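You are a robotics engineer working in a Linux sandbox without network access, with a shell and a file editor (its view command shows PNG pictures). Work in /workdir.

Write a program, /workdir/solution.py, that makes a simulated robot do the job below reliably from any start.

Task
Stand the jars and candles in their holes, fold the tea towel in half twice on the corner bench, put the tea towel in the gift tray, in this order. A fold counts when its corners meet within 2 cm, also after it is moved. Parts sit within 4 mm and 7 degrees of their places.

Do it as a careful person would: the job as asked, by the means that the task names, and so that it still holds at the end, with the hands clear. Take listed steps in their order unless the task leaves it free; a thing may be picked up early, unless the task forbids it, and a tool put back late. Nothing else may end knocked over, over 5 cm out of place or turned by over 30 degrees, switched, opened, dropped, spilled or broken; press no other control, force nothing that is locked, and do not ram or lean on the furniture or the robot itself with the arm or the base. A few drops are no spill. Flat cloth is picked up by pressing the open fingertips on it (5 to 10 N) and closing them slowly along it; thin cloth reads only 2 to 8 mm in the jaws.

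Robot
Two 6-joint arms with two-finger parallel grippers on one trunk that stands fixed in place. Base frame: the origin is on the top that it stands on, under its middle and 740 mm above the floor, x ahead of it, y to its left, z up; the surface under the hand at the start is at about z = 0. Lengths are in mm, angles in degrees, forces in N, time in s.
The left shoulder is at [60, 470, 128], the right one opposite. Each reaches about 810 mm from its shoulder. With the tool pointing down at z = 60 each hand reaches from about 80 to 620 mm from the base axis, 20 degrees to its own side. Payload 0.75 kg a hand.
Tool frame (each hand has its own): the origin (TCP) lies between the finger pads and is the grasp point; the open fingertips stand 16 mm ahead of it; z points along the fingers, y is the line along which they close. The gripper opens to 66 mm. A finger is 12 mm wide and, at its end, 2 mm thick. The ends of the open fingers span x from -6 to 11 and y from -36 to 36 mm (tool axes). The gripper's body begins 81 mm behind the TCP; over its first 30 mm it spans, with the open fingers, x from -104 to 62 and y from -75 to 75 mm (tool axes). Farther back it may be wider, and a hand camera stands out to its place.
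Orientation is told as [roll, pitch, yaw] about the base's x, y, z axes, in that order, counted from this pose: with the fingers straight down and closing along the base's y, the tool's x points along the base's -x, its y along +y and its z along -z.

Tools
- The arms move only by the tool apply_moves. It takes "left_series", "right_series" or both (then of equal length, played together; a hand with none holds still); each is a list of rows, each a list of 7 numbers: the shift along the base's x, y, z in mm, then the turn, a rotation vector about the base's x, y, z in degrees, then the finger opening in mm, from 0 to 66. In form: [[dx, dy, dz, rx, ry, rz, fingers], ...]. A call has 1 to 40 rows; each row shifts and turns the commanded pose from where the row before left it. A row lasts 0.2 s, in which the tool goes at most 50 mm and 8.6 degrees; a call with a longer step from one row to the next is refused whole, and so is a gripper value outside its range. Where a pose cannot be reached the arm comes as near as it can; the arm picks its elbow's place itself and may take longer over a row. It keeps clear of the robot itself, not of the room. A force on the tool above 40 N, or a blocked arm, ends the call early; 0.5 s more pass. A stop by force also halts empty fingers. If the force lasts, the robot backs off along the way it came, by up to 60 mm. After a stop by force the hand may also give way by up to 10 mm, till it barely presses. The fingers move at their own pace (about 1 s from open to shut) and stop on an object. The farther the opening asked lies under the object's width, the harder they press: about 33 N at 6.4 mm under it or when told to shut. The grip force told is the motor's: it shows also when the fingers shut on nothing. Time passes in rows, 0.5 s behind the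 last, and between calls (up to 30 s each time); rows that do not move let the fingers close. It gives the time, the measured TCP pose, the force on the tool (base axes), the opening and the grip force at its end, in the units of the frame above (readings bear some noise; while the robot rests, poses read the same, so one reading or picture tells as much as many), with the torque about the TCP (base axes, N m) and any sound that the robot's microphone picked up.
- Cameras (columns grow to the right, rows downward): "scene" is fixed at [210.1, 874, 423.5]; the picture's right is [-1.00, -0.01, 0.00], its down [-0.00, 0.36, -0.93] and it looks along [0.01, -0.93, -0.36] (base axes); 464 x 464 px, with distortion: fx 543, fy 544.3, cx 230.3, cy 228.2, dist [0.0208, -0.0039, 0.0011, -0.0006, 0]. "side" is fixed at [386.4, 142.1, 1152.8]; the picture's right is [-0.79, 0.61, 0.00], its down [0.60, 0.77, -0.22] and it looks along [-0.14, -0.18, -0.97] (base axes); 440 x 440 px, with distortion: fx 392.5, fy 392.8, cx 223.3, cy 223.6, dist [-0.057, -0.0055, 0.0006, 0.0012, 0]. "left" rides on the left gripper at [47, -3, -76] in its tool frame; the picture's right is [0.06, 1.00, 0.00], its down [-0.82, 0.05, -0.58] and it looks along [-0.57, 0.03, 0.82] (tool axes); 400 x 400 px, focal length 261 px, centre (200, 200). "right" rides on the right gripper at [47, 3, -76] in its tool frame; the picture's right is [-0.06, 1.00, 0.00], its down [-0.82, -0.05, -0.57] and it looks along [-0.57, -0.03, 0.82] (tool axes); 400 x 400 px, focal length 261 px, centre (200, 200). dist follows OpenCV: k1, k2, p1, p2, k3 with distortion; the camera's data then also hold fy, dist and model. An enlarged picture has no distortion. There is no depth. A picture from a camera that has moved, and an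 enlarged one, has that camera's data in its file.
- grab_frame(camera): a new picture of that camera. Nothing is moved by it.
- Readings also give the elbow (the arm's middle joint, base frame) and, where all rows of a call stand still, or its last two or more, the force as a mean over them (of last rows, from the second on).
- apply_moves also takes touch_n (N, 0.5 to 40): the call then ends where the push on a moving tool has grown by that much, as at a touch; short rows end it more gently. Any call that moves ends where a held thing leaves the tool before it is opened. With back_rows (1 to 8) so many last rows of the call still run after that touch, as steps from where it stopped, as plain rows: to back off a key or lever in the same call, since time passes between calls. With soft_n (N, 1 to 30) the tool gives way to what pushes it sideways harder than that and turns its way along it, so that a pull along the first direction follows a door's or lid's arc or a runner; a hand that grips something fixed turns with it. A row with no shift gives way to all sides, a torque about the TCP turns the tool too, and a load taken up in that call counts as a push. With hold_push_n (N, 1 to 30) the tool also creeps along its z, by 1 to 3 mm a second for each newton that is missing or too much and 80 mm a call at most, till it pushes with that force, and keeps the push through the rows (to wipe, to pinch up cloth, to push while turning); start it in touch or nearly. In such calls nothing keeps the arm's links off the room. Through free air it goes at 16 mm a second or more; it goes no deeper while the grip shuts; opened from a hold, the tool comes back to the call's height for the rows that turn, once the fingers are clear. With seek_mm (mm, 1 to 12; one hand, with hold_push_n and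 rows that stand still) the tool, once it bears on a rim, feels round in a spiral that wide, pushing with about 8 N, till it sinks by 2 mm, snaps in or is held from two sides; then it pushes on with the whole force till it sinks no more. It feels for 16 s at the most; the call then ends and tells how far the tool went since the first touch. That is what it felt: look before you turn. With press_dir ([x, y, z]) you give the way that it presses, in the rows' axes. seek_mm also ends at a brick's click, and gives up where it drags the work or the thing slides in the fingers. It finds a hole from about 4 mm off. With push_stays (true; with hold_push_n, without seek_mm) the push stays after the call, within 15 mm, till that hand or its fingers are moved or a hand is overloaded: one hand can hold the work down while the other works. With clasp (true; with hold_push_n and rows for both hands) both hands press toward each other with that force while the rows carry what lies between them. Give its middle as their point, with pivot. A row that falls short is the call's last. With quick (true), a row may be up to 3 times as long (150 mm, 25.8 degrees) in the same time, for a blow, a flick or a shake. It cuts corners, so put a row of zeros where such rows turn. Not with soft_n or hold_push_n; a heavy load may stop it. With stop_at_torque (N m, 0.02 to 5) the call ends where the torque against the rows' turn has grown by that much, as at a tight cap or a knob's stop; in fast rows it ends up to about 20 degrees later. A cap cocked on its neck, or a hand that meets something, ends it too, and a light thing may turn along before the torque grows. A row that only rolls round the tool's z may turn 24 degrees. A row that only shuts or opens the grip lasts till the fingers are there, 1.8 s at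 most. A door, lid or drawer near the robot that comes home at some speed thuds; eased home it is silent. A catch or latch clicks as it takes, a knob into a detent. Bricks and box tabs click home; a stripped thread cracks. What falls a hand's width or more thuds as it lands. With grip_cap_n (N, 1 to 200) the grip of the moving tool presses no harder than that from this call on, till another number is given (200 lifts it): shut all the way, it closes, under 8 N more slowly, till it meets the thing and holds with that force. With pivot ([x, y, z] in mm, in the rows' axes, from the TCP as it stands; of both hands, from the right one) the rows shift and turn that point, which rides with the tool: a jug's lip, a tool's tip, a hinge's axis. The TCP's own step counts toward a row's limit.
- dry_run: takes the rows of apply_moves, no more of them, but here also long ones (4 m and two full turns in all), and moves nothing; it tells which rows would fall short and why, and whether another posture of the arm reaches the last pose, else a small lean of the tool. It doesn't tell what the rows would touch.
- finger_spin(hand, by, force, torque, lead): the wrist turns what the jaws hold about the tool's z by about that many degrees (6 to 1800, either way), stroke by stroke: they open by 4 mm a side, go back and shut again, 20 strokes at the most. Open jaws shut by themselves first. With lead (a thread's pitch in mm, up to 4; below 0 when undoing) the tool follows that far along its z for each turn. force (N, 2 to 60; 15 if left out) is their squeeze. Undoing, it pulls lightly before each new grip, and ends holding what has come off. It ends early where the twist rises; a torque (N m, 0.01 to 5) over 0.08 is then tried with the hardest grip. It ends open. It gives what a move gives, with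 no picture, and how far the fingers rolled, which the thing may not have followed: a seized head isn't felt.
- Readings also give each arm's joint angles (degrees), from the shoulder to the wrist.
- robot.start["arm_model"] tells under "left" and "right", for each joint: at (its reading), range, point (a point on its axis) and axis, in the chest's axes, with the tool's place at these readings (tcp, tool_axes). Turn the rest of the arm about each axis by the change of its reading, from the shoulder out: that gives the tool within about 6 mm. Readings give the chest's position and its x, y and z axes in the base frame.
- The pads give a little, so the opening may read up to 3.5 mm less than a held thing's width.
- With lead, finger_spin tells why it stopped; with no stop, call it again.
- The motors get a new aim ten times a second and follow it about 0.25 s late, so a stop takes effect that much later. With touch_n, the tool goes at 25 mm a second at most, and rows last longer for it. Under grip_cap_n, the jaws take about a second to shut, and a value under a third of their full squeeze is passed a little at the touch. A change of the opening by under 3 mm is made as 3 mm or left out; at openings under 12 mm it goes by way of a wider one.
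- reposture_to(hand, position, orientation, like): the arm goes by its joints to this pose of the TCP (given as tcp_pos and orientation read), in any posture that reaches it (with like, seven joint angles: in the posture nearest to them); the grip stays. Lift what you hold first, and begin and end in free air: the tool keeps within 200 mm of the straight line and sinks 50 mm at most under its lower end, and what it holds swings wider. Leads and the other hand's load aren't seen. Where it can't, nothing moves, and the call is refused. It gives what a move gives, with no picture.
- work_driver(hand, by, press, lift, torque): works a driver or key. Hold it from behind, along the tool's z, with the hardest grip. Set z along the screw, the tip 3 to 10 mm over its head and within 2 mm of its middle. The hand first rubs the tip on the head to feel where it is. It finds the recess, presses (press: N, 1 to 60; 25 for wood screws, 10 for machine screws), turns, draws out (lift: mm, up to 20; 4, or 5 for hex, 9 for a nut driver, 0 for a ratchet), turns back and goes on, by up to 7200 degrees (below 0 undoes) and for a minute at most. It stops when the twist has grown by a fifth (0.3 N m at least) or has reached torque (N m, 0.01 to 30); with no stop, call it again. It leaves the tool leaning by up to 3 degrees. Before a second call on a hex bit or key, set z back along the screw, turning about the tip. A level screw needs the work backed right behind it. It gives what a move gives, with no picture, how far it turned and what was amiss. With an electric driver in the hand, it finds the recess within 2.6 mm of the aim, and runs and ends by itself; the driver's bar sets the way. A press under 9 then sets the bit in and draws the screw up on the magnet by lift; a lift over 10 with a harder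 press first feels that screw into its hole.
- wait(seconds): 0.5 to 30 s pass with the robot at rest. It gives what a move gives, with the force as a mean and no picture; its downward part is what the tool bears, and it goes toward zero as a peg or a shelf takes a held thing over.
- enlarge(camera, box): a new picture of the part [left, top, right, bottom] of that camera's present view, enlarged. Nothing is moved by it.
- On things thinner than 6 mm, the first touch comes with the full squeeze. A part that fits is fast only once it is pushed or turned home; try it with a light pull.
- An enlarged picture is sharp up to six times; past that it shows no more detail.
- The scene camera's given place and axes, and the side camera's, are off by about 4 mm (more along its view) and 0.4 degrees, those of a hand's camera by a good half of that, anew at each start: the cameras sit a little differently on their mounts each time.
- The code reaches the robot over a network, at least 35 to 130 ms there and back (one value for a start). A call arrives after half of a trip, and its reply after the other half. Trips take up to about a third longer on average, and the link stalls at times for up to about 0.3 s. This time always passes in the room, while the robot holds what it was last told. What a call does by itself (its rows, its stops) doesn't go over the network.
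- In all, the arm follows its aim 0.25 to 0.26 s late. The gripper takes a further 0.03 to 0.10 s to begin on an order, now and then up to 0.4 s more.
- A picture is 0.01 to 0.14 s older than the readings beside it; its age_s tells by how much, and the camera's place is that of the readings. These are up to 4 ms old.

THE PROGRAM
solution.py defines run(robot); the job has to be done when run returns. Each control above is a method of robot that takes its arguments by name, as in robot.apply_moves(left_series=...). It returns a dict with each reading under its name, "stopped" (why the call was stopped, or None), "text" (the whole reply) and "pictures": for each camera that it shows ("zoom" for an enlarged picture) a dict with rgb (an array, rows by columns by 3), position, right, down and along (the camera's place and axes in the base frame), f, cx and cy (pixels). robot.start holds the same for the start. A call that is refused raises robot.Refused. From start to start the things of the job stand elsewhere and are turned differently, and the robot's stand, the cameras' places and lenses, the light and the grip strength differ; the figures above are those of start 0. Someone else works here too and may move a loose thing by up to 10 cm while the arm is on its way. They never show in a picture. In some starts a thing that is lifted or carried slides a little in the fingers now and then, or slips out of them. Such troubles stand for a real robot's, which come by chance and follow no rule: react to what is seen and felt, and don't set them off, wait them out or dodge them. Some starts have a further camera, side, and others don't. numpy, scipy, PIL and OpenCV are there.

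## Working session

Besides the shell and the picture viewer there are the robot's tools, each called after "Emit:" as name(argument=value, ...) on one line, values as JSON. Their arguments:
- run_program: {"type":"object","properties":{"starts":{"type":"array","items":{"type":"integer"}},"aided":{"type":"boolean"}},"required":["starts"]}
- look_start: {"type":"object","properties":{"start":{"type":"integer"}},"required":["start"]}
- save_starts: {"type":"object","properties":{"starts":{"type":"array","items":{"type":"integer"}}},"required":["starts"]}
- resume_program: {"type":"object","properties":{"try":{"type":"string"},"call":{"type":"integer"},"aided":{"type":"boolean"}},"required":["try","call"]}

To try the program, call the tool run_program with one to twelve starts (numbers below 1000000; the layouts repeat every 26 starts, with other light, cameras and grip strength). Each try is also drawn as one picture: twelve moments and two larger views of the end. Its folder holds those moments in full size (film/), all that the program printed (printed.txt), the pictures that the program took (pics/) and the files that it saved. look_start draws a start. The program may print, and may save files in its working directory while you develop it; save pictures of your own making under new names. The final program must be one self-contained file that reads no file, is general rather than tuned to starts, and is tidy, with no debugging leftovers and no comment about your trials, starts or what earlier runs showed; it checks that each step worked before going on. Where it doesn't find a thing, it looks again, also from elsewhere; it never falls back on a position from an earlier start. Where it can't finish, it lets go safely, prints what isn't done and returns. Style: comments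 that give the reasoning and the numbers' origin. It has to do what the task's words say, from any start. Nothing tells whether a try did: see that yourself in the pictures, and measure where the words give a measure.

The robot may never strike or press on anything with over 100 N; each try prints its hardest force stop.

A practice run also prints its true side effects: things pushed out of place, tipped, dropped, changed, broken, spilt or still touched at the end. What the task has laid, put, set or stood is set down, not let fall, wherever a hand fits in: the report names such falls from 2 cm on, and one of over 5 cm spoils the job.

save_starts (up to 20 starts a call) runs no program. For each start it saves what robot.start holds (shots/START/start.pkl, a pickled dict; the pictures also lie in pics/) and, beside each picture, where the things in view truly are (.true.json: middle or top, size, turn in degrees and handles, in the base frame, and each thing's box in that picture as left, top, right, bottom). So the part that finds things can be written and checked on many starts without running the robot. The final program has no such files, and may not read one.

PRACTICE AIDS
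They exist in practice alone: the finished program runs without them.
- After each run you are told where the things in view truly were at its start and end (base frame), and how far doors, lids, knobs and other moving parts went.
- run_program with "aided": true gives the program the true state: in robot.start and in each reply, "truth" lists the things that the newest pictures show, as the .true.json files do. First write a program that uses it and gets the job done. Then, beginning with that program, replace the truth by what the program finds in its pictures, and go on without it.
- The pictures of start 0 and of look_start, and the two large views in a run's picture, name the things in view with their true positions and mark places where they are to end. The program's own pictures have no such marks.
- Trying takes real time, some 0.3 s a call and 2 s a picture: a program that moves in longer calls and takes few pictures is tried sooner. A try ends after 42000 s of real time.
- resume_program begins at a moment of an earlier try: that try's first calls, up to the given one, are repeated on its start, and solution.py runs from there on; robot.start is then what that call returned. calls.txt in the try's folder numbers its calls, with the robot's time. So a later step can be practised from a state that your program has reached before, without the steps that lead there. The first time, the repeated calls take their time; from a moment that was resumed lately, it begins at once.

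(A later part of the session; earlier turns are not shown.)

```bash
cd /workdir && ls && wc -l src/* exp/* dev/*.py
```

```text
dev
exp
pics
runs
shots
solution.py
src
start0
viz
   125 src/10_core.py
    39 src/15_bias.py
   189 src/20_motion.py
   212 src/30_picture.py
   175 src/40_tray.py
   129 src/45_eyes.py
    46 src/50_survey.py
   148 src/55_parts_sight.py
   235 src/60_parts.py
    65 exp/common.py
     9 exp/e1.py
     6 exp/e2.py
    18 exp/e3.py
    62 exp/e4.py
    17 exp/e5.py
     5 exp/e6.py
    25 exp/e7.py
    15 exp/spy_parts.py
     9 exp/spy_track.py
  1298 dev/_all.py
     8 dev/build.py
    44 dev/devlib.py
    25 dev/kin.py
    14 dev/mont.py
    29 dev/off.py
    10 dev/plot.py
    10 dev/summ.py
    19 dev/t1.py
    28 dev/t10.py
    25 dev/t11.py
    10 dev/t12.py
     7 dev/t13.py
    24 dev/t2.py
    17 dev/t20.py
     9 dev/t21.py
    23 dev/t22.py
    21 dev/t23.py
    26 dev/t24.py
    40 dev/t25.py
    23 dev/t26.py
    21 dev/t27.py
    13 dev/t28.py
    25 dev/t3.py
    14 dev/t4.py
    23 dev/t5.py
    13 dev/t6.py
     9 dev/t7.py
    10 dev/t8.py
    14 dev/t9.py
    13 dev/tile.py
    24 dev/tips.py
    61 dev/trayfit0.py
    13 dev/traygeo.py
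    80 dev/xlib.py
  3572 total
```

```bash
cd /workdir && cat src/10_core.py src/15_bias.py src/20_motion.py
```

```text
import numpy as np
import cv2
from scipy import ndimage
from scipy.optimize import least_squares, linear_sum_assignment
from scipy.spatial.transform import Rotation, Slerp

# All lengths are in mm, all angles in degrees, all places in the base frame.

LEFT, RIGHT = "left", "right"
HANDS = (LEFT, RIGHT)
SIDE = {LEFT: 1, RIGHT: -1}
OTHER = {LEFT: RIGHT, RIGHT: LEFT}
UP = np.array([0.0, 0.0, 1.0])


class Trouble(Exception):
    """A step did not work, and trying it again did not help."""


# ---------------------------------------------------------------- geometry

def vec(*parts):
    return np.hstack(parts).astype(float)


def norm(v):
    return float(np.linalg.norm(v))


def unit(v):
    return np.asarray(v, float) / max(norm(v), 1e-9)


def wrap(angle):
    return (angle + 180.0) % 360.0 - 180.0


def heading(v):
    return float(np.degrees(np.arctan2(v[1], v[0])))


def toward(angle):
    return np.array([np.cos(np.radians(angle)), np.sin(np.radians(angle)), 0.0])


def turn(rotvec):
    return cv2.Rodrigues(np.radians(np.asarray(rotvec, float)))[0]


def rotvec(matrix):
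    return Rotation.from_matrix(matrix).as_rotvec(degrees=True)


def turn_y(angle):
    return turn([0, angle, 0])


def turn_z(angle):
    return turn([0, 0, angle])


FINGERS_DOWN = np.diag([-1.0, 1.0, -1.0])


def tool_axes(yaw, lean=0.0):
    """Tool axes with the hand camera facing `yaw` and the fingers leaning that way by `lean`.

    The lean is about the closing line, so both fingertips stay at one height."""
    return turn_z(yaw) @ turn_y(-lean) @ FINGERS_DOWN


# ---------------------------------------------------------------- arm kinematics

# From robot.start["arm_model"]: the elbow lies 300 mm along and 60 mm ahead of the upper arm,
# the wrist's middle 300 mm beyond it and the TCP 200 mm beyond that.
SHOULDER = {hand: vec(60, 470 * SIDE[hand], 128) for hand in HANDS}
UPPER_ARM, FOREARM, HAND_LENGTH = vec(60, 0, 300), 300.0, 200.0
FINGERTIP = 16.0
# The joints' ranges with a margin. The shoulder leans back by 28 degrees at most, which keeps
# the elbow off the wall and the cabinet; the wrist stays off its singular straight posture.
JOINT_LOW = vec(-40, -28, 19, -110, 12, -168)
JOINT_HIGH = vec(115, 67, 160, 110, 122, 168)


def links(hand, q):
    """The axes of each link, and the places of elbow, wrist and TCP, at joint angles q."""
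    s = -SIDE[hand]
    frames = [turn_z(s * q[0])]
    for step in (turn_y(q[1]), turn_y(q[2]), turn_z(s * q[3]), turn_y(q[4]), turn_z(s * q[5])):
        frames.append(frames[-1] @ step)
    elbow = SHOULDER[hand] + frames[1] @ UPPER_ARM
    wrist = elbow + FOREARM * frames[2][:, 2]
    return frames, elbow, wrist, wrist + HAND_LENGTH * frames[5][:, 2]


def joints(hand, place, axes):
    """Joint angles (elbow up) for a TCP pose; beyond reach, those of the stretched arm."""
    s = -SIDE[hand]
    w = place - HAND_LENGTH * axes[:, 2] - SHOULDER[hand]
    upper = norm(UPPER_ARM)
    bend = np.arccos(np.clip((w @ w - upper ** 2 - FOREARM ** 2) / (2 * upper * FOREARM), -1, 1))
    rise = np.arctan2(np.hypot(w[0], w[1]), w[2]) - np.arctan2(
        FOREARM * np.sin(bend), upper + FOREARM * np.cos(bend))
    q1 = np.degrees(rise - np.arctan2(UPPER_ARM[0], UPPER_ARM[2]))
    pitch = np.degrees(rise + bend)
    m = (turn_z(heading(w)) @ turn_y(pitch)).T @ axes
    return vec(s * heading(w), q1, pitch - q1, s * heading(m[:, 2]),
               np.degrees(np.arccos(np.clip(m[2, 2], -1, 1))), s * heading((-m[2, 0], m[2, 1])))


def joint_margin(hand, place, axes):
    """Degrees left to the nearest end of a joint's range; below 0 if out of reach."""
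    q = joints(hand, place, axes)
    return float(min((q - JOINT_LOW).min(), (JOINT_HIGH - q).min()))


def joint_lag(hand, q):
    """How far each joint's command stands from the joint: by weight, and either way by friction.

    Fitted to resting readings: both grow with the lever of the links that a joint carries."""
    frames, *places = links(hand, q)
    elbow, wrist, tcp = ((place - SHOULDER[hand]) @ frames[0][:, 0] / 400 for place in places)
    outer = 0.77 * wrist + 0.23 * tcp
    sag = vec(0, 0.45 * elbow + 0.9 * outer, 0.55 * (outer - elbow), 0, 0, 0)
    return -sag, vec(0.1, 0.42, 0.1, 0.06, 0.2, 0.08) + vec(0, 0.47, 0.8, 0, 0, 0) * abs(sag)


# ---------------------------------------------------------------- the arms' hidden errors

def cross_matrix(v):
    return np.cross(np.eye(3), v)


class PoseBias:
    """The difference between where an arm reads its hand and where the hand truly is.

    Each link, and the arm's foot, may sit a little turned and shifted. That gives 63 terms:
    21 that turn the hand, 21 that shift it and 21 that shift it through the links' levers."""

    SPREAD = vec([1.1] * 21, [1.8] * 21, [0.3] * 21)

    def __init__(self, hand):
        self.hand = hand
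        self.terms = np.zeros(len(self.SPREAD))

    def effect(self, place, axes):
        """The matrix that takes the terms to the hand's turn and shift at this pose."""
        frames, elbow, wrist, tcp = links(self.hand, joints(self.hand, place, axes))
        frames = [np.eye(3)] + frames
        pivots = [SHOULDER[self.hand]] * 3 + [elbow] + [wrist] * 3
        levers = [np.radians(cross_matrix(pivot - tcp)) @ frame for pivot, frame in zip(pivots, frames)]
        none = np.zeros((3, 21))
        return np.block([[np.hstack(frames), none, none], [none, np.hstack(frames), np.hstack(levers)]])

    def true_pose(self, place, axes):
        error = self.effect(place, axes) @ self.terms
        return place + error[3:], turn(error[:3]) @ axes

    def read_pose(self, place, axes):
        pose = place, axes
        for _ in range(2):
            error = self.effect(*pose) @ self.terms
            pose = place - error[3:], turn(-error[:3]) @ axes
        return pose


# ---------------------------------------------------------------- moving

ROW_TIME, ROW_TURN, MAX_ROWS = 0.2, 7.8, 40
PARK = vec(300, 330, 280)


class Arm:
    """One arm: its last reading, and how far each joint's command stands ahead of it (its play).

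    The command itself is never told. For each joint, a Kalman filter over the play and the
    friction's size learns both from where the free arm comes to rest."""

    def __init__(self, hand):
        self.hand = hand
        self.play, self.friction = np.zeros(6), np.ones(6)
        self.doubt = np.tile(np.diag([1.0, 0.25 ** 2]), (6, 1, 1))
        self.asked_opening = None
        self.bias = PoseBias(hand)

    def read(self, reply):
        get = lambda name: reply[f"{self.hand}_{name}"]
        self.read_place = vec(get("tcp_pos"))
        self.read_axes = Rotation.from_euler("xyz", get("orientation"), degrees=True).as_matrix() @ FINGERS_DOWN
        self.force = vec(get("wrist_force"))
        self.opening = get("opening")
        self.grip = get("grasp_force")
        if self.asked_opening is None:
            self.asked_opening = 0.0 if self.grip > 5 else min(self.opening, 66.0)

    @property
    def pose(self):
        return self.bias.true_pose(self.read_place, self.read_axes)

    @property
    def place(self):
        return self.pose[0]

    @property
    def axes(self):
        return self.pose[1]

    def command(self, q):
        frames, _, _, tcp = links(self.hand, q + joint_lag(self.hand, q)[0] + self.play)
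        return tcp, frames[5]

    def rows(self, poses, opening):
        """Rows that take the arm through `poses` (as read), with the joints' lag allowed for."""
        q = joints(self.hand, self.read_place, self.read_axes)
        place, axes = self.command(q)
        rows, play = [], self.play
        for pose in poses:
            next_q = joints(self.hand, *pose)
            friction = joint_lag(self.hand, next_q)[1] * self.friction
            self.play = np.clip(self.play + 5 * (next_q - q), -friction, friction)
            next_place, next_axes = self.command(next_q)
            rows.append(vec(next_place - place, rotvec(next_axes @ axes.T), opening).tolist())
            q, place, axes = next_q, next_place, next_axes
        self.play = play
        return rows

    def moved(self, rows, reply, bearing):
        """Takes a move's reply; what the rows asked and the joints did not follow is their play."""
        before = expected = joints(self.hand, self.read_place, self.read_axes)
        place, axes = self.command(before)
        for row in rows:
            place, axes = place + row[:3], turn(row[3:6]) @ axes
            asked = joints(self.hand, place, axes)
            weight, friction = joint_lag(self.hand, expected)
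            way = np.clip((asked - weight - expected) / (friction * self.friction), -1, 1)
            expected = asked - weight - way * friction * self.friction
        self.read(reply)
        self.asked_opening = rows[-1][6]
        q = joints(self.hand, self.read_place, self.read_axes)
        weight, friction = joint_lag(self.hand, q)
        self.play = asked - q - weight
        if reply["stopped"]:
            self.play = np.clip(-weight, -friction, friction)
        elif not bearing:
            self.doubt[:, 0, 0] += (0.15 * friction) ** 2 * (abs(q - before).sum() / 20 + 0.1)
            for j in range(6):
                if abs(q[j] - before[j]) > 0.08 and abs(way[j]) > 0.9:
                    self.learn_play(j, np.sign(way[j]) * friction[j])
                elif abs(self.play[j]) > friction[j] * self.friction[j]:
                    self.learn_play(j, np.sign(self.play[j]) * friction[j])

    def learn_play(self, j, edge):
        """Joint j was dragged along, so its play is truly at this edge of the friction's band."""
        slopes, noise = vec(1, edge), (0.3 * abs(edge) + 0.02) ** 2
        surprise = self.play[j] - edge * self.friction[j]
        if surprise ** 2 > 6 * (slopes @ self.doubt[j] @ slopes + noise):
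            # The robot has shifted the command by itself, as it does to keep up a push.
            self.doubt[j, 0, 0] += 25 * surprise ** 2
        gain = self.doubt[j] @ slopes / (slopes @ self.doubt[j] @ slopes + noise)
        self.doubt[j] -= np.outer(gain, slopes @ self.doubt[j])
        self.play[j] -= gain[0] * surprise
        self.friction[j] = np.clip(self.friction[j] + gain[1] * surprise, 0.4, 1.8)


class Body:
    """Moves the two arms along straight lines between true poses."""

    def __init__(self, robot):
        self.robot = robot
        self.arm = {hand: Arm(hand) for hand in HANDS}
        for arm in self.arm.values():
            arm.read(robot.start)

    def apply(self, series, bearing=False, **options):
        """Plays rows for one hand or both; gives why they were stopped, or None.

        `bearing` tells that the move ends against something, which says nothing about friction."""
        parts = np.max([[np.ceil(max(norm(row[:3]) / 49.5, norm(row[3:6]) / 8.5, 1)) for row in rows]
                        for rows in series.values()], axis=0).astype(int).tolist()
        series = {hand: [[v / n for v in row[:6]] + row[6:] for row, n in zip(rows, parts) for _ in range(n)]
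                  for hand, rows in series.items()}
        count = len(next(iter(series.values())))
        for first in range(0, count, MAX_ROWS):
            part = {hand: rows[first:first + MAX_ROWS] for hand, rows in series.items()}
            reply = self.robot.apply_moves(**{f"{hand}_series": rows for hand, rows in part.items()}, **options)
            for hand, arm in self.arm.items():
                if hand in part:
                    arm.moved(part[hand], reply, bearing or "hold_push_n" in options)
                else:
                    arm.read(reply)
            self.reply = reply
            if reply["stopped"]:
                return reply["stopped"]
        return None

    def follow(self, paths, speed=220.0, opening=None, rest=1, **options):
        """Takes each hand in `paths` through its list of (place, axes), the hands in step."""
        knots = {}
        for hand, path in paths.items():
            arm = self.arm[hand]
            places, axes = zip((arm.read_place, arm.read_axes), *(arm.bias.read_pose(*pose) for pose in path))
            knots[hand] = np.array(places), Rotation.from_matrix(np.array(axes))
        length = np.max([np.maximum(np.linalg.norm(np.diff(places, axis=0), axis=1) / (speed * ROW_TIME),
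                                    np.degrees((turns[1:] * turns[:-1].inv()).magnitude()) / ROW_TURN)
                         for places, turns in knots.values()], axis=0)
        times = vec(0, np.cumsum(np.maximum(length, 1e-3)))
        ticks = np.linspace(0, times[-1], int(np.ceil(times[-1])) + 1)[1:]
        series = {}
        for hand, (places, turns) in knots.items():
            arm = self.arm[hand]
            poses = zip(np.array([np.interp(ticks, times, column) for column in places.T]).T,
                        Slerp(times, turns)(ticks).as_matrix())
            asked = arm.asked_opening if opening is None else opening
            series[hand] = arm.rows(poses, asked) + [[0] * 6 + [asked]] * rest
        return self.apply(series, **options)

    def move(self, hand, place, axes=None, **options):
        axes = self.arm[hand].axes if axes is None else axes
        return self.follow({hand: [(vec(place), axes)]}, **options)

    def travel(self, goals, height=150.0, rest=1, **options):
        """Moves to the poses in `goals`, not sideways below `height`.

        Up there the joints go straight to their goal, so no joint leaves its range on the way."""
        paths = {}
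        for hand, goal in goals.items():
            ends = [(vec(place[:2], max(place[2], height)), axes) for place, axes in (self.arm[hand].pose, goal)]
            floor = min(place[2] for place, _ in ends)
            between = [links(hand, q) for q in np.linspace(*(joints(hand, *end) for end in ends), 14)[1:-1]]
            between = [(vec(tcp[:2], max(tcp[2], floor)), frames[5]) for frames, _, _, tcp in between]
            paths[hand] = [ends[0]] + between + [ends[1], goal]
        return self.follow(paths, rest=rest, **options)

    def park(self, hands=HANDS, **options):
        return self.travel({hand: (PARK * [1, SIDE[hand], 1], tool_axes(0)) for hand in hands}, **options)

    def settle(self, goals, tolerance=2.0, tries=3, **options):
        """Moves to the poses in `goals` and takes up what the soft joints leave over."""
        for _ in range(tries):
            stopped = self.follow({hand: [pose] for hand, pose in goals.items()}, rest=1, **options)
            goals = {hand: pose for hand, pose in goals.items()
                     if norm(self.arm[hand].place - pose[0]) > tolerance}
            if stopped or not goals:
                return stopped
        return None

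    def shift(self, shifts, rows=1, **options):
        """Shifts the command as it stands, as is needed while a hand bears on something."""
        return self.apply({hand: [vec(vec(by) / rows, 0, 0, 0, self.arm[hand].asked_opening).tolist()] * rows
                           for hand, by in shifts.items()}, **options)

    def fingers(self, hands, openings, **options):
        return self.apply({hand: [[0] * 6 + [float(o)] for o in openings] for hand in hands}, **options)
```

```bash
cd /workdir && cat src/30_picture.py src/40_tray.py
```

```text
# ---------------------------------------------------------------- pictures

def blur(image, sigma):
    return cv2.GaussianBlur(image.astype(np.float32), (0, 0), sigma)


def sample(image, pixels, outside=0.0):
    """The image's values at the (column, row) pairs in `pixels`."""
    shape = pixels.shape[:-1]
    flat = np.nan_to_num(pixels.reshape(-1, 2), nan=-9.0)
    return ndimage.map_coordinates(image, flat.T[::-1], order=1, cval=outside, output=float).reshape(shape)


def disc(radius):
    return cv2.getStructuringElement(cv2.MORPH_ELLIPSE, (2 * int(radius) + 1,) * 2)


def grow(mask, radius):
    return cv2.dilate(mask.astype(np.uint8), disc(radius)) > 0


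def shrink(mask, radius):
    return cv2.erode(mask.astype(np.uint8), disc(radius)) > 0


class Lens:
    """A pinhole camera; the columns of `axes` are its right, down and along."""

    def __init__(self, place, axes, focal, centre):
        self.place, self.axes, self.focal, self.centre = place, axes, focal, centre

    def moved(self, change):
        """This camera turned about itself by change[:3] and shifted by change[3:]."""
        return Lens(self.place + change[3:], turn(change[:3]) @ self.axes, self.focal, self.centre)

    def pixels(self, points):
        seen = (points - self.place) @ self.axes
        depth = np.where(seen[..., 2:] > 1, seen[..., 2:], np.nan)
        return self.focal * seen[..., :2] / depth + self.centre

    def rays(self, pixels):
        flat = (np.asarray(pixels, float) - self.centre) / self.focal
        return np.concatenate([flat, np.ones_like(flat[..., :1])], -1) @ self.axes.T

    def on_level(self, pixels, height):
        """Where the pixels' rays meet the level plane at that height."""
        rays = self.rays(pixels)
        return self.place + rays * (height - self.place[2]) / np.minimum(rays[..., 2:], -1e-6)


class Plan:
    """A level grid over part of the bench: x runs along its columns, y along its rows."""

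    def __init__(self, low, high, step):
        self.low, self.step = vec(low[:2]), step
        self.xy = np.dstack(np.meshgrid(np.arange(low[0], high[0], step), np.arange(low[1], high[1], step)))
        self.shape = self.xy.shape[:2]

    def points(self, height):
        return np.dstack([self.xy, np.full(self.shape, float(height))])

    def draw(self, lens, image, height):
        """A picture's channel as it would look from above if all lay at that height."""
        at = np.nan_to_num(lens.pixels(self.points(height)), nan=-9.0).astype(np.float32)
        return cv2.remap(image.astype(np.float32), at[..., 0], at[..., 1], cv2.INTER_LINEAR)

    def cell(self, points):
        return (np.asarray(points)[..., :2] - self.low) / self.step

    def place(self, cells):
        return np.asarray(cells) * self.step + self.low


# One finger's outline as the hand camera sees it, in tool axes, with the jaws shut; measured
# in pictures: its flank, its end and its inner edge. The hull encloses all of it that shows.
FINGER_OUTLINE = np.array([[11.7, 4.0, 4.0], [8.8, 0.2, 16.0], [-1.4, 0.2, 16.0], [-9.0, 2.4, -4.0]])
FINGER_HULL = np.array([[10, -0.5, 17], [-2.5, -0.5, 17], [10, 3, 17], [-33, 7, -62], [22, 4, -30],
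                        [23, 25, -30], [-33, 36, -62]], float)


class Picture:
    """A hand camera's picture with its true pose and its colours told apart.

    Colours are logarithms of channel ratios, counted from the bench's own tint, so that they
    depend neither on shade nor on the camera's colour cast. Measured this way, `warmth` (red to
    blue) is -0.1 on the towel's white, 0 on the bench, 0.2 on the board and 0.7 on the tray;
    `yellow` (green to blue, less red to green) is 0 on all these, 0.5 on wax, over 0.7 on
    lids and below -0.5 on red."""

    def __init__(self, hand, rgb, lens, tool, opening, tint=None):
        self.hand, self.lens, self.tool = hand, lens, tool
        self.rgb = rgb.astype(np.float32)
        self.free = ~self.fingers(opening)
        log = np.log(blur(self.rgb, 0.9) + 3)
        ratios = np.dstack([log[..., 0] - log[..., 1], log[..., 1] - log[..., 2]])
        self.tint = self.bench_tint(ratios) if tint is None else tint
        red, green = np.moveaxis(ratios - self.tint, -1, 0).astype(np.float32)
        self.warmth, self.yellow, self.redness = red + green, green - red, red
        self.light = blur(self.rgb[..., :2].mean(2), 0.6)

    def fingers(self, opening):
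        place, axes = self.tool
        mask = np.zeros(self.rgb.shape[:2], np.uint8)
        for side in (1, -1):
            corners = (FINGER_HULL + [0, opening / 2, 0]) * [1, side, 1]
            pixels = self.lens.pixels(corners @ axes.T + place)
            cv2.fillConvexPoly(mask, cv2.convexHull(np.round(pixels).astype(np.int32)), 1)
        return mask > 0

    def bench_tint(self, ratios):
        """The commonest pale, warm tint among the pixels that fall on the bench."""
        rows, columns = np.indices(self.free.shape)
        spots = self.lens.on_level(np.dstack([columns, rows]), 0)
        use = self.free & (self.rgb.min(2) > 45) & (abs(spots[..., 0] - 280) < 300) & (abs(spots[..., 1]) < 560)
        counts, reds, greens = np.histogram2d(*ratios[use].T, bins=110, range=[[-0.2, 0.24], [-0.1, 0.34]])
        peak = np.unravel_index(blur(counts, 4).argmax(), counts.shape)
        return vec(reds[peak[0]], greens[peak[1]]) + 0.002

    @property
    def wood(self):
        return self.free & (self.warmth > 0.38) & (abs(self.yellow - 0.04) < 0.2) & (self.light > 12)

    @property
    def bench(self):
        return self.free & (abs(self.warmth - 0.02) < 0.07) & (abs(self.yellow) < 0.1) & (self.light > 35)

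    @property
    def gold(self):
        # A lid's highlight runs over the red channel's range, and so looks less warm than it is.
        warm = (self.redness > -0.12) & (self.warmth > 0.5) | (self.rgb[..., 0] > 240)
        return (self.free | (self.light > 30)) & (self.yellow > 0.28) & warm

    @property
    def goldness(self):
        """Linear in the pixel's mix, like `woodiness`: 0 on bench and wood, above 0 on wax and lids."""
        red, green, blue = np.moveaxis(blur(self.rgb, 0.6), -1, 0)
        excess = green - np.sqrt(red * blue) * np.exp((self.tint[1] - self.tint[0]) / 2)
        return np.clip(excess, 0, 25) * ((self.redness > -0.2) | (red > 240))

    @property
    def woodiness(self):
        """Linear in the pixel's mix, so that it places edges truly: 0 on the bench, however shaded."""
        return blur(self.rgb[..., 0] - self.rgb[..., 2] * np.exp(self.tint.sum()), 0.6)


def find_edges(image, pixels, normals, span, floor):
    """Along each normal, the offset within `span` pixels where the image rises most steeply."""
    offsets = np.arange(-span, span + 0.01, 0.25)
    line = pixels[:, None] + offsets[:, None] * normals[:, None]
    rise = (sample(image, line + 0.8 * normals[:, None], np.nan)
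            - sample(image, line - 0.8 * normals[:, None], np.nan))
    best = np.nan_to_num(rise, nan=-1e9).argmax(1)
    steepest = rise[np.arange(len(best)), best]
    return offsets[best], (steepest > floor) & (best > 0) & (best < len(offsets) - 1) & ~np.isnan(rise).any(1)


def fit_edges(outline, measure, start, spread, spans):
    """Fits a model's parameters so that its outline lies on the picture's edges.

    outline(x) gives the outline's pixels and those of points just beside them, along the
    outline and across it; measure(pixels, normals, span) gives offsets and their validity;
    `spread` is how far each parameter may be expected from `start`.
    Gives the parameters, their information matrix and which points lie on an edge."""
    x = vec(start)
    for span in spans:
        pixels, along, across = outline(x)
        normals = (along - pixels)[:, ::-1] * [1, -1]
        normals /= np.linalg.norm(normals, axis=1, keepdims=True) + 1e-9
        normals *= np.sign(((across - pixels) * normals).sum(1))[:, None]
        offsets, valid = measure(pixels, normals, span)
        edges = (pixels + offsets[:, None] * normals)[valid]

        def misfit(x):
            return np.nan_to_num(((outline(x)[0][valid] - edges) * normals[valid]).sum(1))

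        scale = max(0.5, span / 5)
        for _ in range(4):
            error = misfit(x)
            slopes = np.array([misfit(x + d) - error for d in np.diag(np.full(len(x), 1e-2))]).T / 1e-2
            weighted = slopes.T / (scale ** 2 + error ** 2)
            information = weighted @ slopes
            prior = np.diag(1 / vec(spread) ** 2)
            x = x - np.linalg.solve(information + prior, weighted @ error + prior @ (x - start))
    valid[valid] = abs(misfit(x)) < 1.0
    return x, information, valid


def camera_offset(picture):
    """How far the camera sits from its told place on the hand (tool axes), from the open fingers."""
    place, axes = picture.tool
    points, along, across = [], [], []
    for side in (1, -1):
        corners = (FINGER_OUTLINE + [0, 33, 0]) * [1, side, 1]
        for a, b, outward in zip(corners, corners[1:], ([0, 0, 1], [0, -side, 0], [0, -side, 0])):
            for share in np.linspace(0.15, 0.85, 12):
                points.append(a + share * (b - a))
                along.append(unit(b - a))
                across.append(outward)
    points, along, across = (np.array(v) @ axes.T for v in (points, along, across))
    points = points + place

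    def outline(offset):
        lens = picture.lens.moved(vec(0, 0, 0, axes @ offset))
        return lens.pixels(points), lens.pixels(points + along), lens.pixels(points + across)

    # The fingers are dark and without colour: all else is brighter in at least one channel.
    bright = np.minimum(blur(picture.rgb.max(2), 0.6), 130)
    offset, _, on_edge = fit_edges(outline, lambda *at: find_edges(bright, *at, floor=8),
                                   np.zeros(3), [3, 3, 3], (16, 10, 5, 3))
    return offset, on_edge.mean()


# ---------------------------------------------------------------- the gift tray

# Measured in pictures, in the tray's own frame: x across it, y toward the holes.
TRAY_HALF, TRAY_TOP, TRAY_FLOOR = vec(128, 155), 24.0, 6.0
BAY_MIDDLE, BAY_HALF = vec(0, -57), vec(120, 90)
JAR, CANDLE = "jar", "candle"
HOLE_RADIUS = {JAR: 19.5, CANDLE: 11.5}
HOLES = [(kind, vec(x, y)) for kind, y in ((JAR, 122), (CANDLE, 62)) for x in (-75, 0, 75)]


def box_sides(middle, half, count):
    """Points along a rectangle's sides and the outward normal at each."""
    points, normals = [], []
    for normal in ((1, 0), (0, 1), (-1, 0), (0, -1)):
        for share in np.linspace(-0.95, 0.95, count):
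            points.append(middle + half * (vec(normal) + share * vec(normal[::-1])))
            normals.append(normal)
    return np.array(points), np.array(normals, float)


def circle(count):
    angles = np.linspace(0, 2 * np.pi, count, endpoint=False)
    return np.stack([np.cos(angles), np.sin(angles)], 1)


def raised(points, height):
    points = np.asarray(points, float)
    return np.concatenate([points[..., :2], np.broadcast_to(height, points.shape[:-1])[..., None]], -1)


class Tray:
    """The tray's pose on the bench: x, y and yaw."""

    def __init__(self, pose):
        self.pose = vec(pose)

    def to_base(self, points, height):
        return raised(points, height) @ turn_z(self.pose[2]).T + vec(self.pose[:2], 0)

    def to_own(self, points):
        return ((raised(points, 0) - vec(self.pose[:2], 0)) @ turn_z(self.pose[2]))[..., :2]

    def distance(self, points):
        """Level distance from the tray's outline; below 0 inside."""
        return box_distance(self.to_own(points), TRAY_HALF)


def box_distance(points, half):
    beyond = abs(points) - half
    return np.linalg.norm(np.maximum(beyond, 0), axis=-1) + np.minimum(beyond.max(-1), 0)


def search_tray(picture):
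    """Rough tray poses, best first: its outline must hold the wood, and its holes be dark."""
    plan = Plan((-80, -860), (800, 300), 4.0)
    wood = plan.draw(picture.lens, picture.wood, TRAY_TOP)
    bench = plan.draw(picture.lens, picture.bench, TRAY_TOP)
    if wood.sum() * plan.step ** 2 < 12000:
        return []
    light = plan.draw(picture.lens, np.log(picture.light + 5), TRAY_TOP)
    usual = blur(light * wood, 7) / (blur(wood, 7) + 1e-3)
    dark = blur(np.clip(usual - light, -0.1, 0.5) * (wood > 0.9), 1.0)
    reach = 56
    pattern = Plan((-reach * plan.step,) * 2, ((reach + 1) * plan.step,) * 2, plan.step)
    found = []
    for yaw in range(0, 360, 4):
        own = Tray((0, 0, yaw)).to_own(pattern.xy)
        rim = box_distance(own, TRAY_HALF)
        bay = box_distance(own - BAY_MIDDLE, BAY_HALF)
        holes = np.min([np.linalg.norm(own - at, axis=2) - HOLE_RADIUS[kind] for kind, at in HOLES], axis=0)
        shaded = 1.0 * (holes < 0) + 0.5 * ((bay < 0) & (bay > -12)) - 0.25 * ((holes > 3) & (bay > 3) & (rim < 0))
        score = sum(cv2.matchTemplate(image, weight.astype(np.float32), cv2.TM_CCORR)
                    for image, weight in ((wood - bench, rim < 0), (dark, 12 * shaded)))
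        _, best, _, cell = cv2.minMaxLoc(score)
        found.append((best, vec(plan.place(vec(cell) + reach), yaw)))
    found.sort(key=lambda entry: -entry[0])
    distinct = []
    for _, pose in found:
        if all(abs(wrap(pose[2] - other[2])) > 40 for other in distinct):
            distinct.append(pose)
    return distinct[:4]


def fit_tray(picture, tray, spread, spans, start=np.zeros(6)):
    """The camera's turn and shift that lay the tray's outline and holes on the picture's edges.

    Gives that change, its information matrix, the number of points that lie on an edge, and
    their share of those that are in view."""
    ring = circle(32)
    inner = [box_sides(BAY_MIDDLE, BAY_HALF, 20)] + [(at + HOLE_RADIUS[kind] * ring, ring) for kind, at in HOLES]
    outer, outward = box_sides(0, TRAY_HALF, 24)
    # Where the camera faces a side of the tray, the outline against the bench is its foot.
    facing = ((tray.to_own(picture.lens.place) - outer) * outward).sum(1) > 0
    own = np.vstack([outer] + [points for points, _ in inner])
    normals = np.vstack([-outward] + [normals for _, normals in inner])
    is_outer = np.arange(len(own)) < len(outer)
    heights = np.full(len(own), TRAY_TOP)
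    heights[:len(outer)][facing] = 0
    points = [tray.to_base(own + step, heights) for step in (0, normals[:, ::-1] * [1, -1], normals)]
    wood, woodiness = picture.wood, picture.woodiness
    red = blur(picture.rgb[..., 0], 0.6)
    plain = grow(wood, 1) | grow(picture.free & (abs(picture.warmth - 0.1) < 0.15), 2) & picture.free
    in_view = np.zeros(len(own), bool)

    def outline(change):
        lens = picture.lens.moved(change)
        return [lens.pixels(p) for p in points]

    def measure(pixels, across, span):
        offsets, valid = find_edges(red, pixels, across, span, 5)
        offsets[is_outer], valid[is_outer] = find_edges(woodiness, pixels[is_outer], across[is_outer], span, 10)
        before, behind = (pixels + (offsets + step)[:, None] * across for step in (-3, 3))
        clear = (sample(wood, behind) > 0.9) & (np.where(is_outer, sample(plain, before), sample(wood, before)) > 0.9)
        in_view[:] = (sample(wood | picture.bench, pixels - 3 * across) > 0.9) & (
            sample(wood | picture.bench, pixels + 3 * across) > 0.9)
        return offsets, valid & clear

    change, information, on_edge = fit_edges(outline, measure, start, spread, spans)
    return change, information, int(on_edge.sum()), (on_edge & in_view).sum() / max(in_view.sum(), 1)


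class Survey:
    """A Kalman filter over both arms' hidden errors and the tray's pose, fed by views of the tray."""

    # What the model of the arms leaves unexplained in one view: degrees, then mm.
    VIEW_NOISE = np.diag(vec([0.15] * 3, [0.6] * 3) ** 2)

    def __init__(self, body):
        self.bias = {hand: body.arm[hand].bias for hand in HANDS}
        self.tray = None
        self.covariance = np.diag(vec(PoseBias.SPREAD, PoseBias.SPREAD, 0, 0, 0) ** 2)

    def loosen_tray(self, shift, yaw):
        self.covariance[-3:, -3:] += np.diag(vec(shift, shift, yaw) ** 2)

    def restart_tray(self, pose):
        self.tray = Tray(pose)
        self.covariance[-3:], self.covariance[:, -3:] = 0, 0
        self.loosen_tray(60, 20)

    def slopes(self, picture):
        """How the camera's pose, taken relative to the tray, follows the filter's state."""
        size = len(PoseBias.SPREAD)
        effect = self.bias[picture.hand].effect(*picture.read_pose)
        effect[3:] += np.radians(cross_matrix(picture.tool[0] - picture.lens.place)) @ effect[:3]
        slopes = np.zeros((6, len(self.covariance)))
        first = HANDS.index(picture.hand) * size
        slopes[:, first:first + size] = effect
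        slopes[3:5, -3:-1] = -np.eye(2)
        slopes[:, -1] = -vec(UP, np.radians(np.cross(UP, picture.lens.place - vec(self.tray.pose[:2], 0))))
        return slopes

    def doubt(self, picture):
        slopes = self.slopes(picture)
        return slopes @ self.covariance @ slopes.T + self.VIEW_NOISE

    def surprise(self, picture, change, information):
        return float(change @ np.linalg.solve(self.doubt(picture) + self.noise(information), change))

    @staticmethod
    def noise(information):
        # Neighbouring edge points err together, so they are worth less than their number.
        return np.linalg.inv(information / 3 + np.diag(1 / vec([8] * 3, [80] * 3) ** 2))

    def learn(self, picture, change, information):
        slopes = self.slopes(picture)
        gain = self.covariance @ slopes.T @ np.linalg.inv(self.doubt(picture) + self.noise(information))
        self.covariance -= gain @ slopes @ self.covariance
        self.covariance = (self.covariance + self.covariance.T) / 2
        step = gain @ change
        for hand, terms in zip(HANDS, np.split(step[:-3], 2)):
            self.bias[hand].terms += terms
        self.tray.pose += step[-3:]
```

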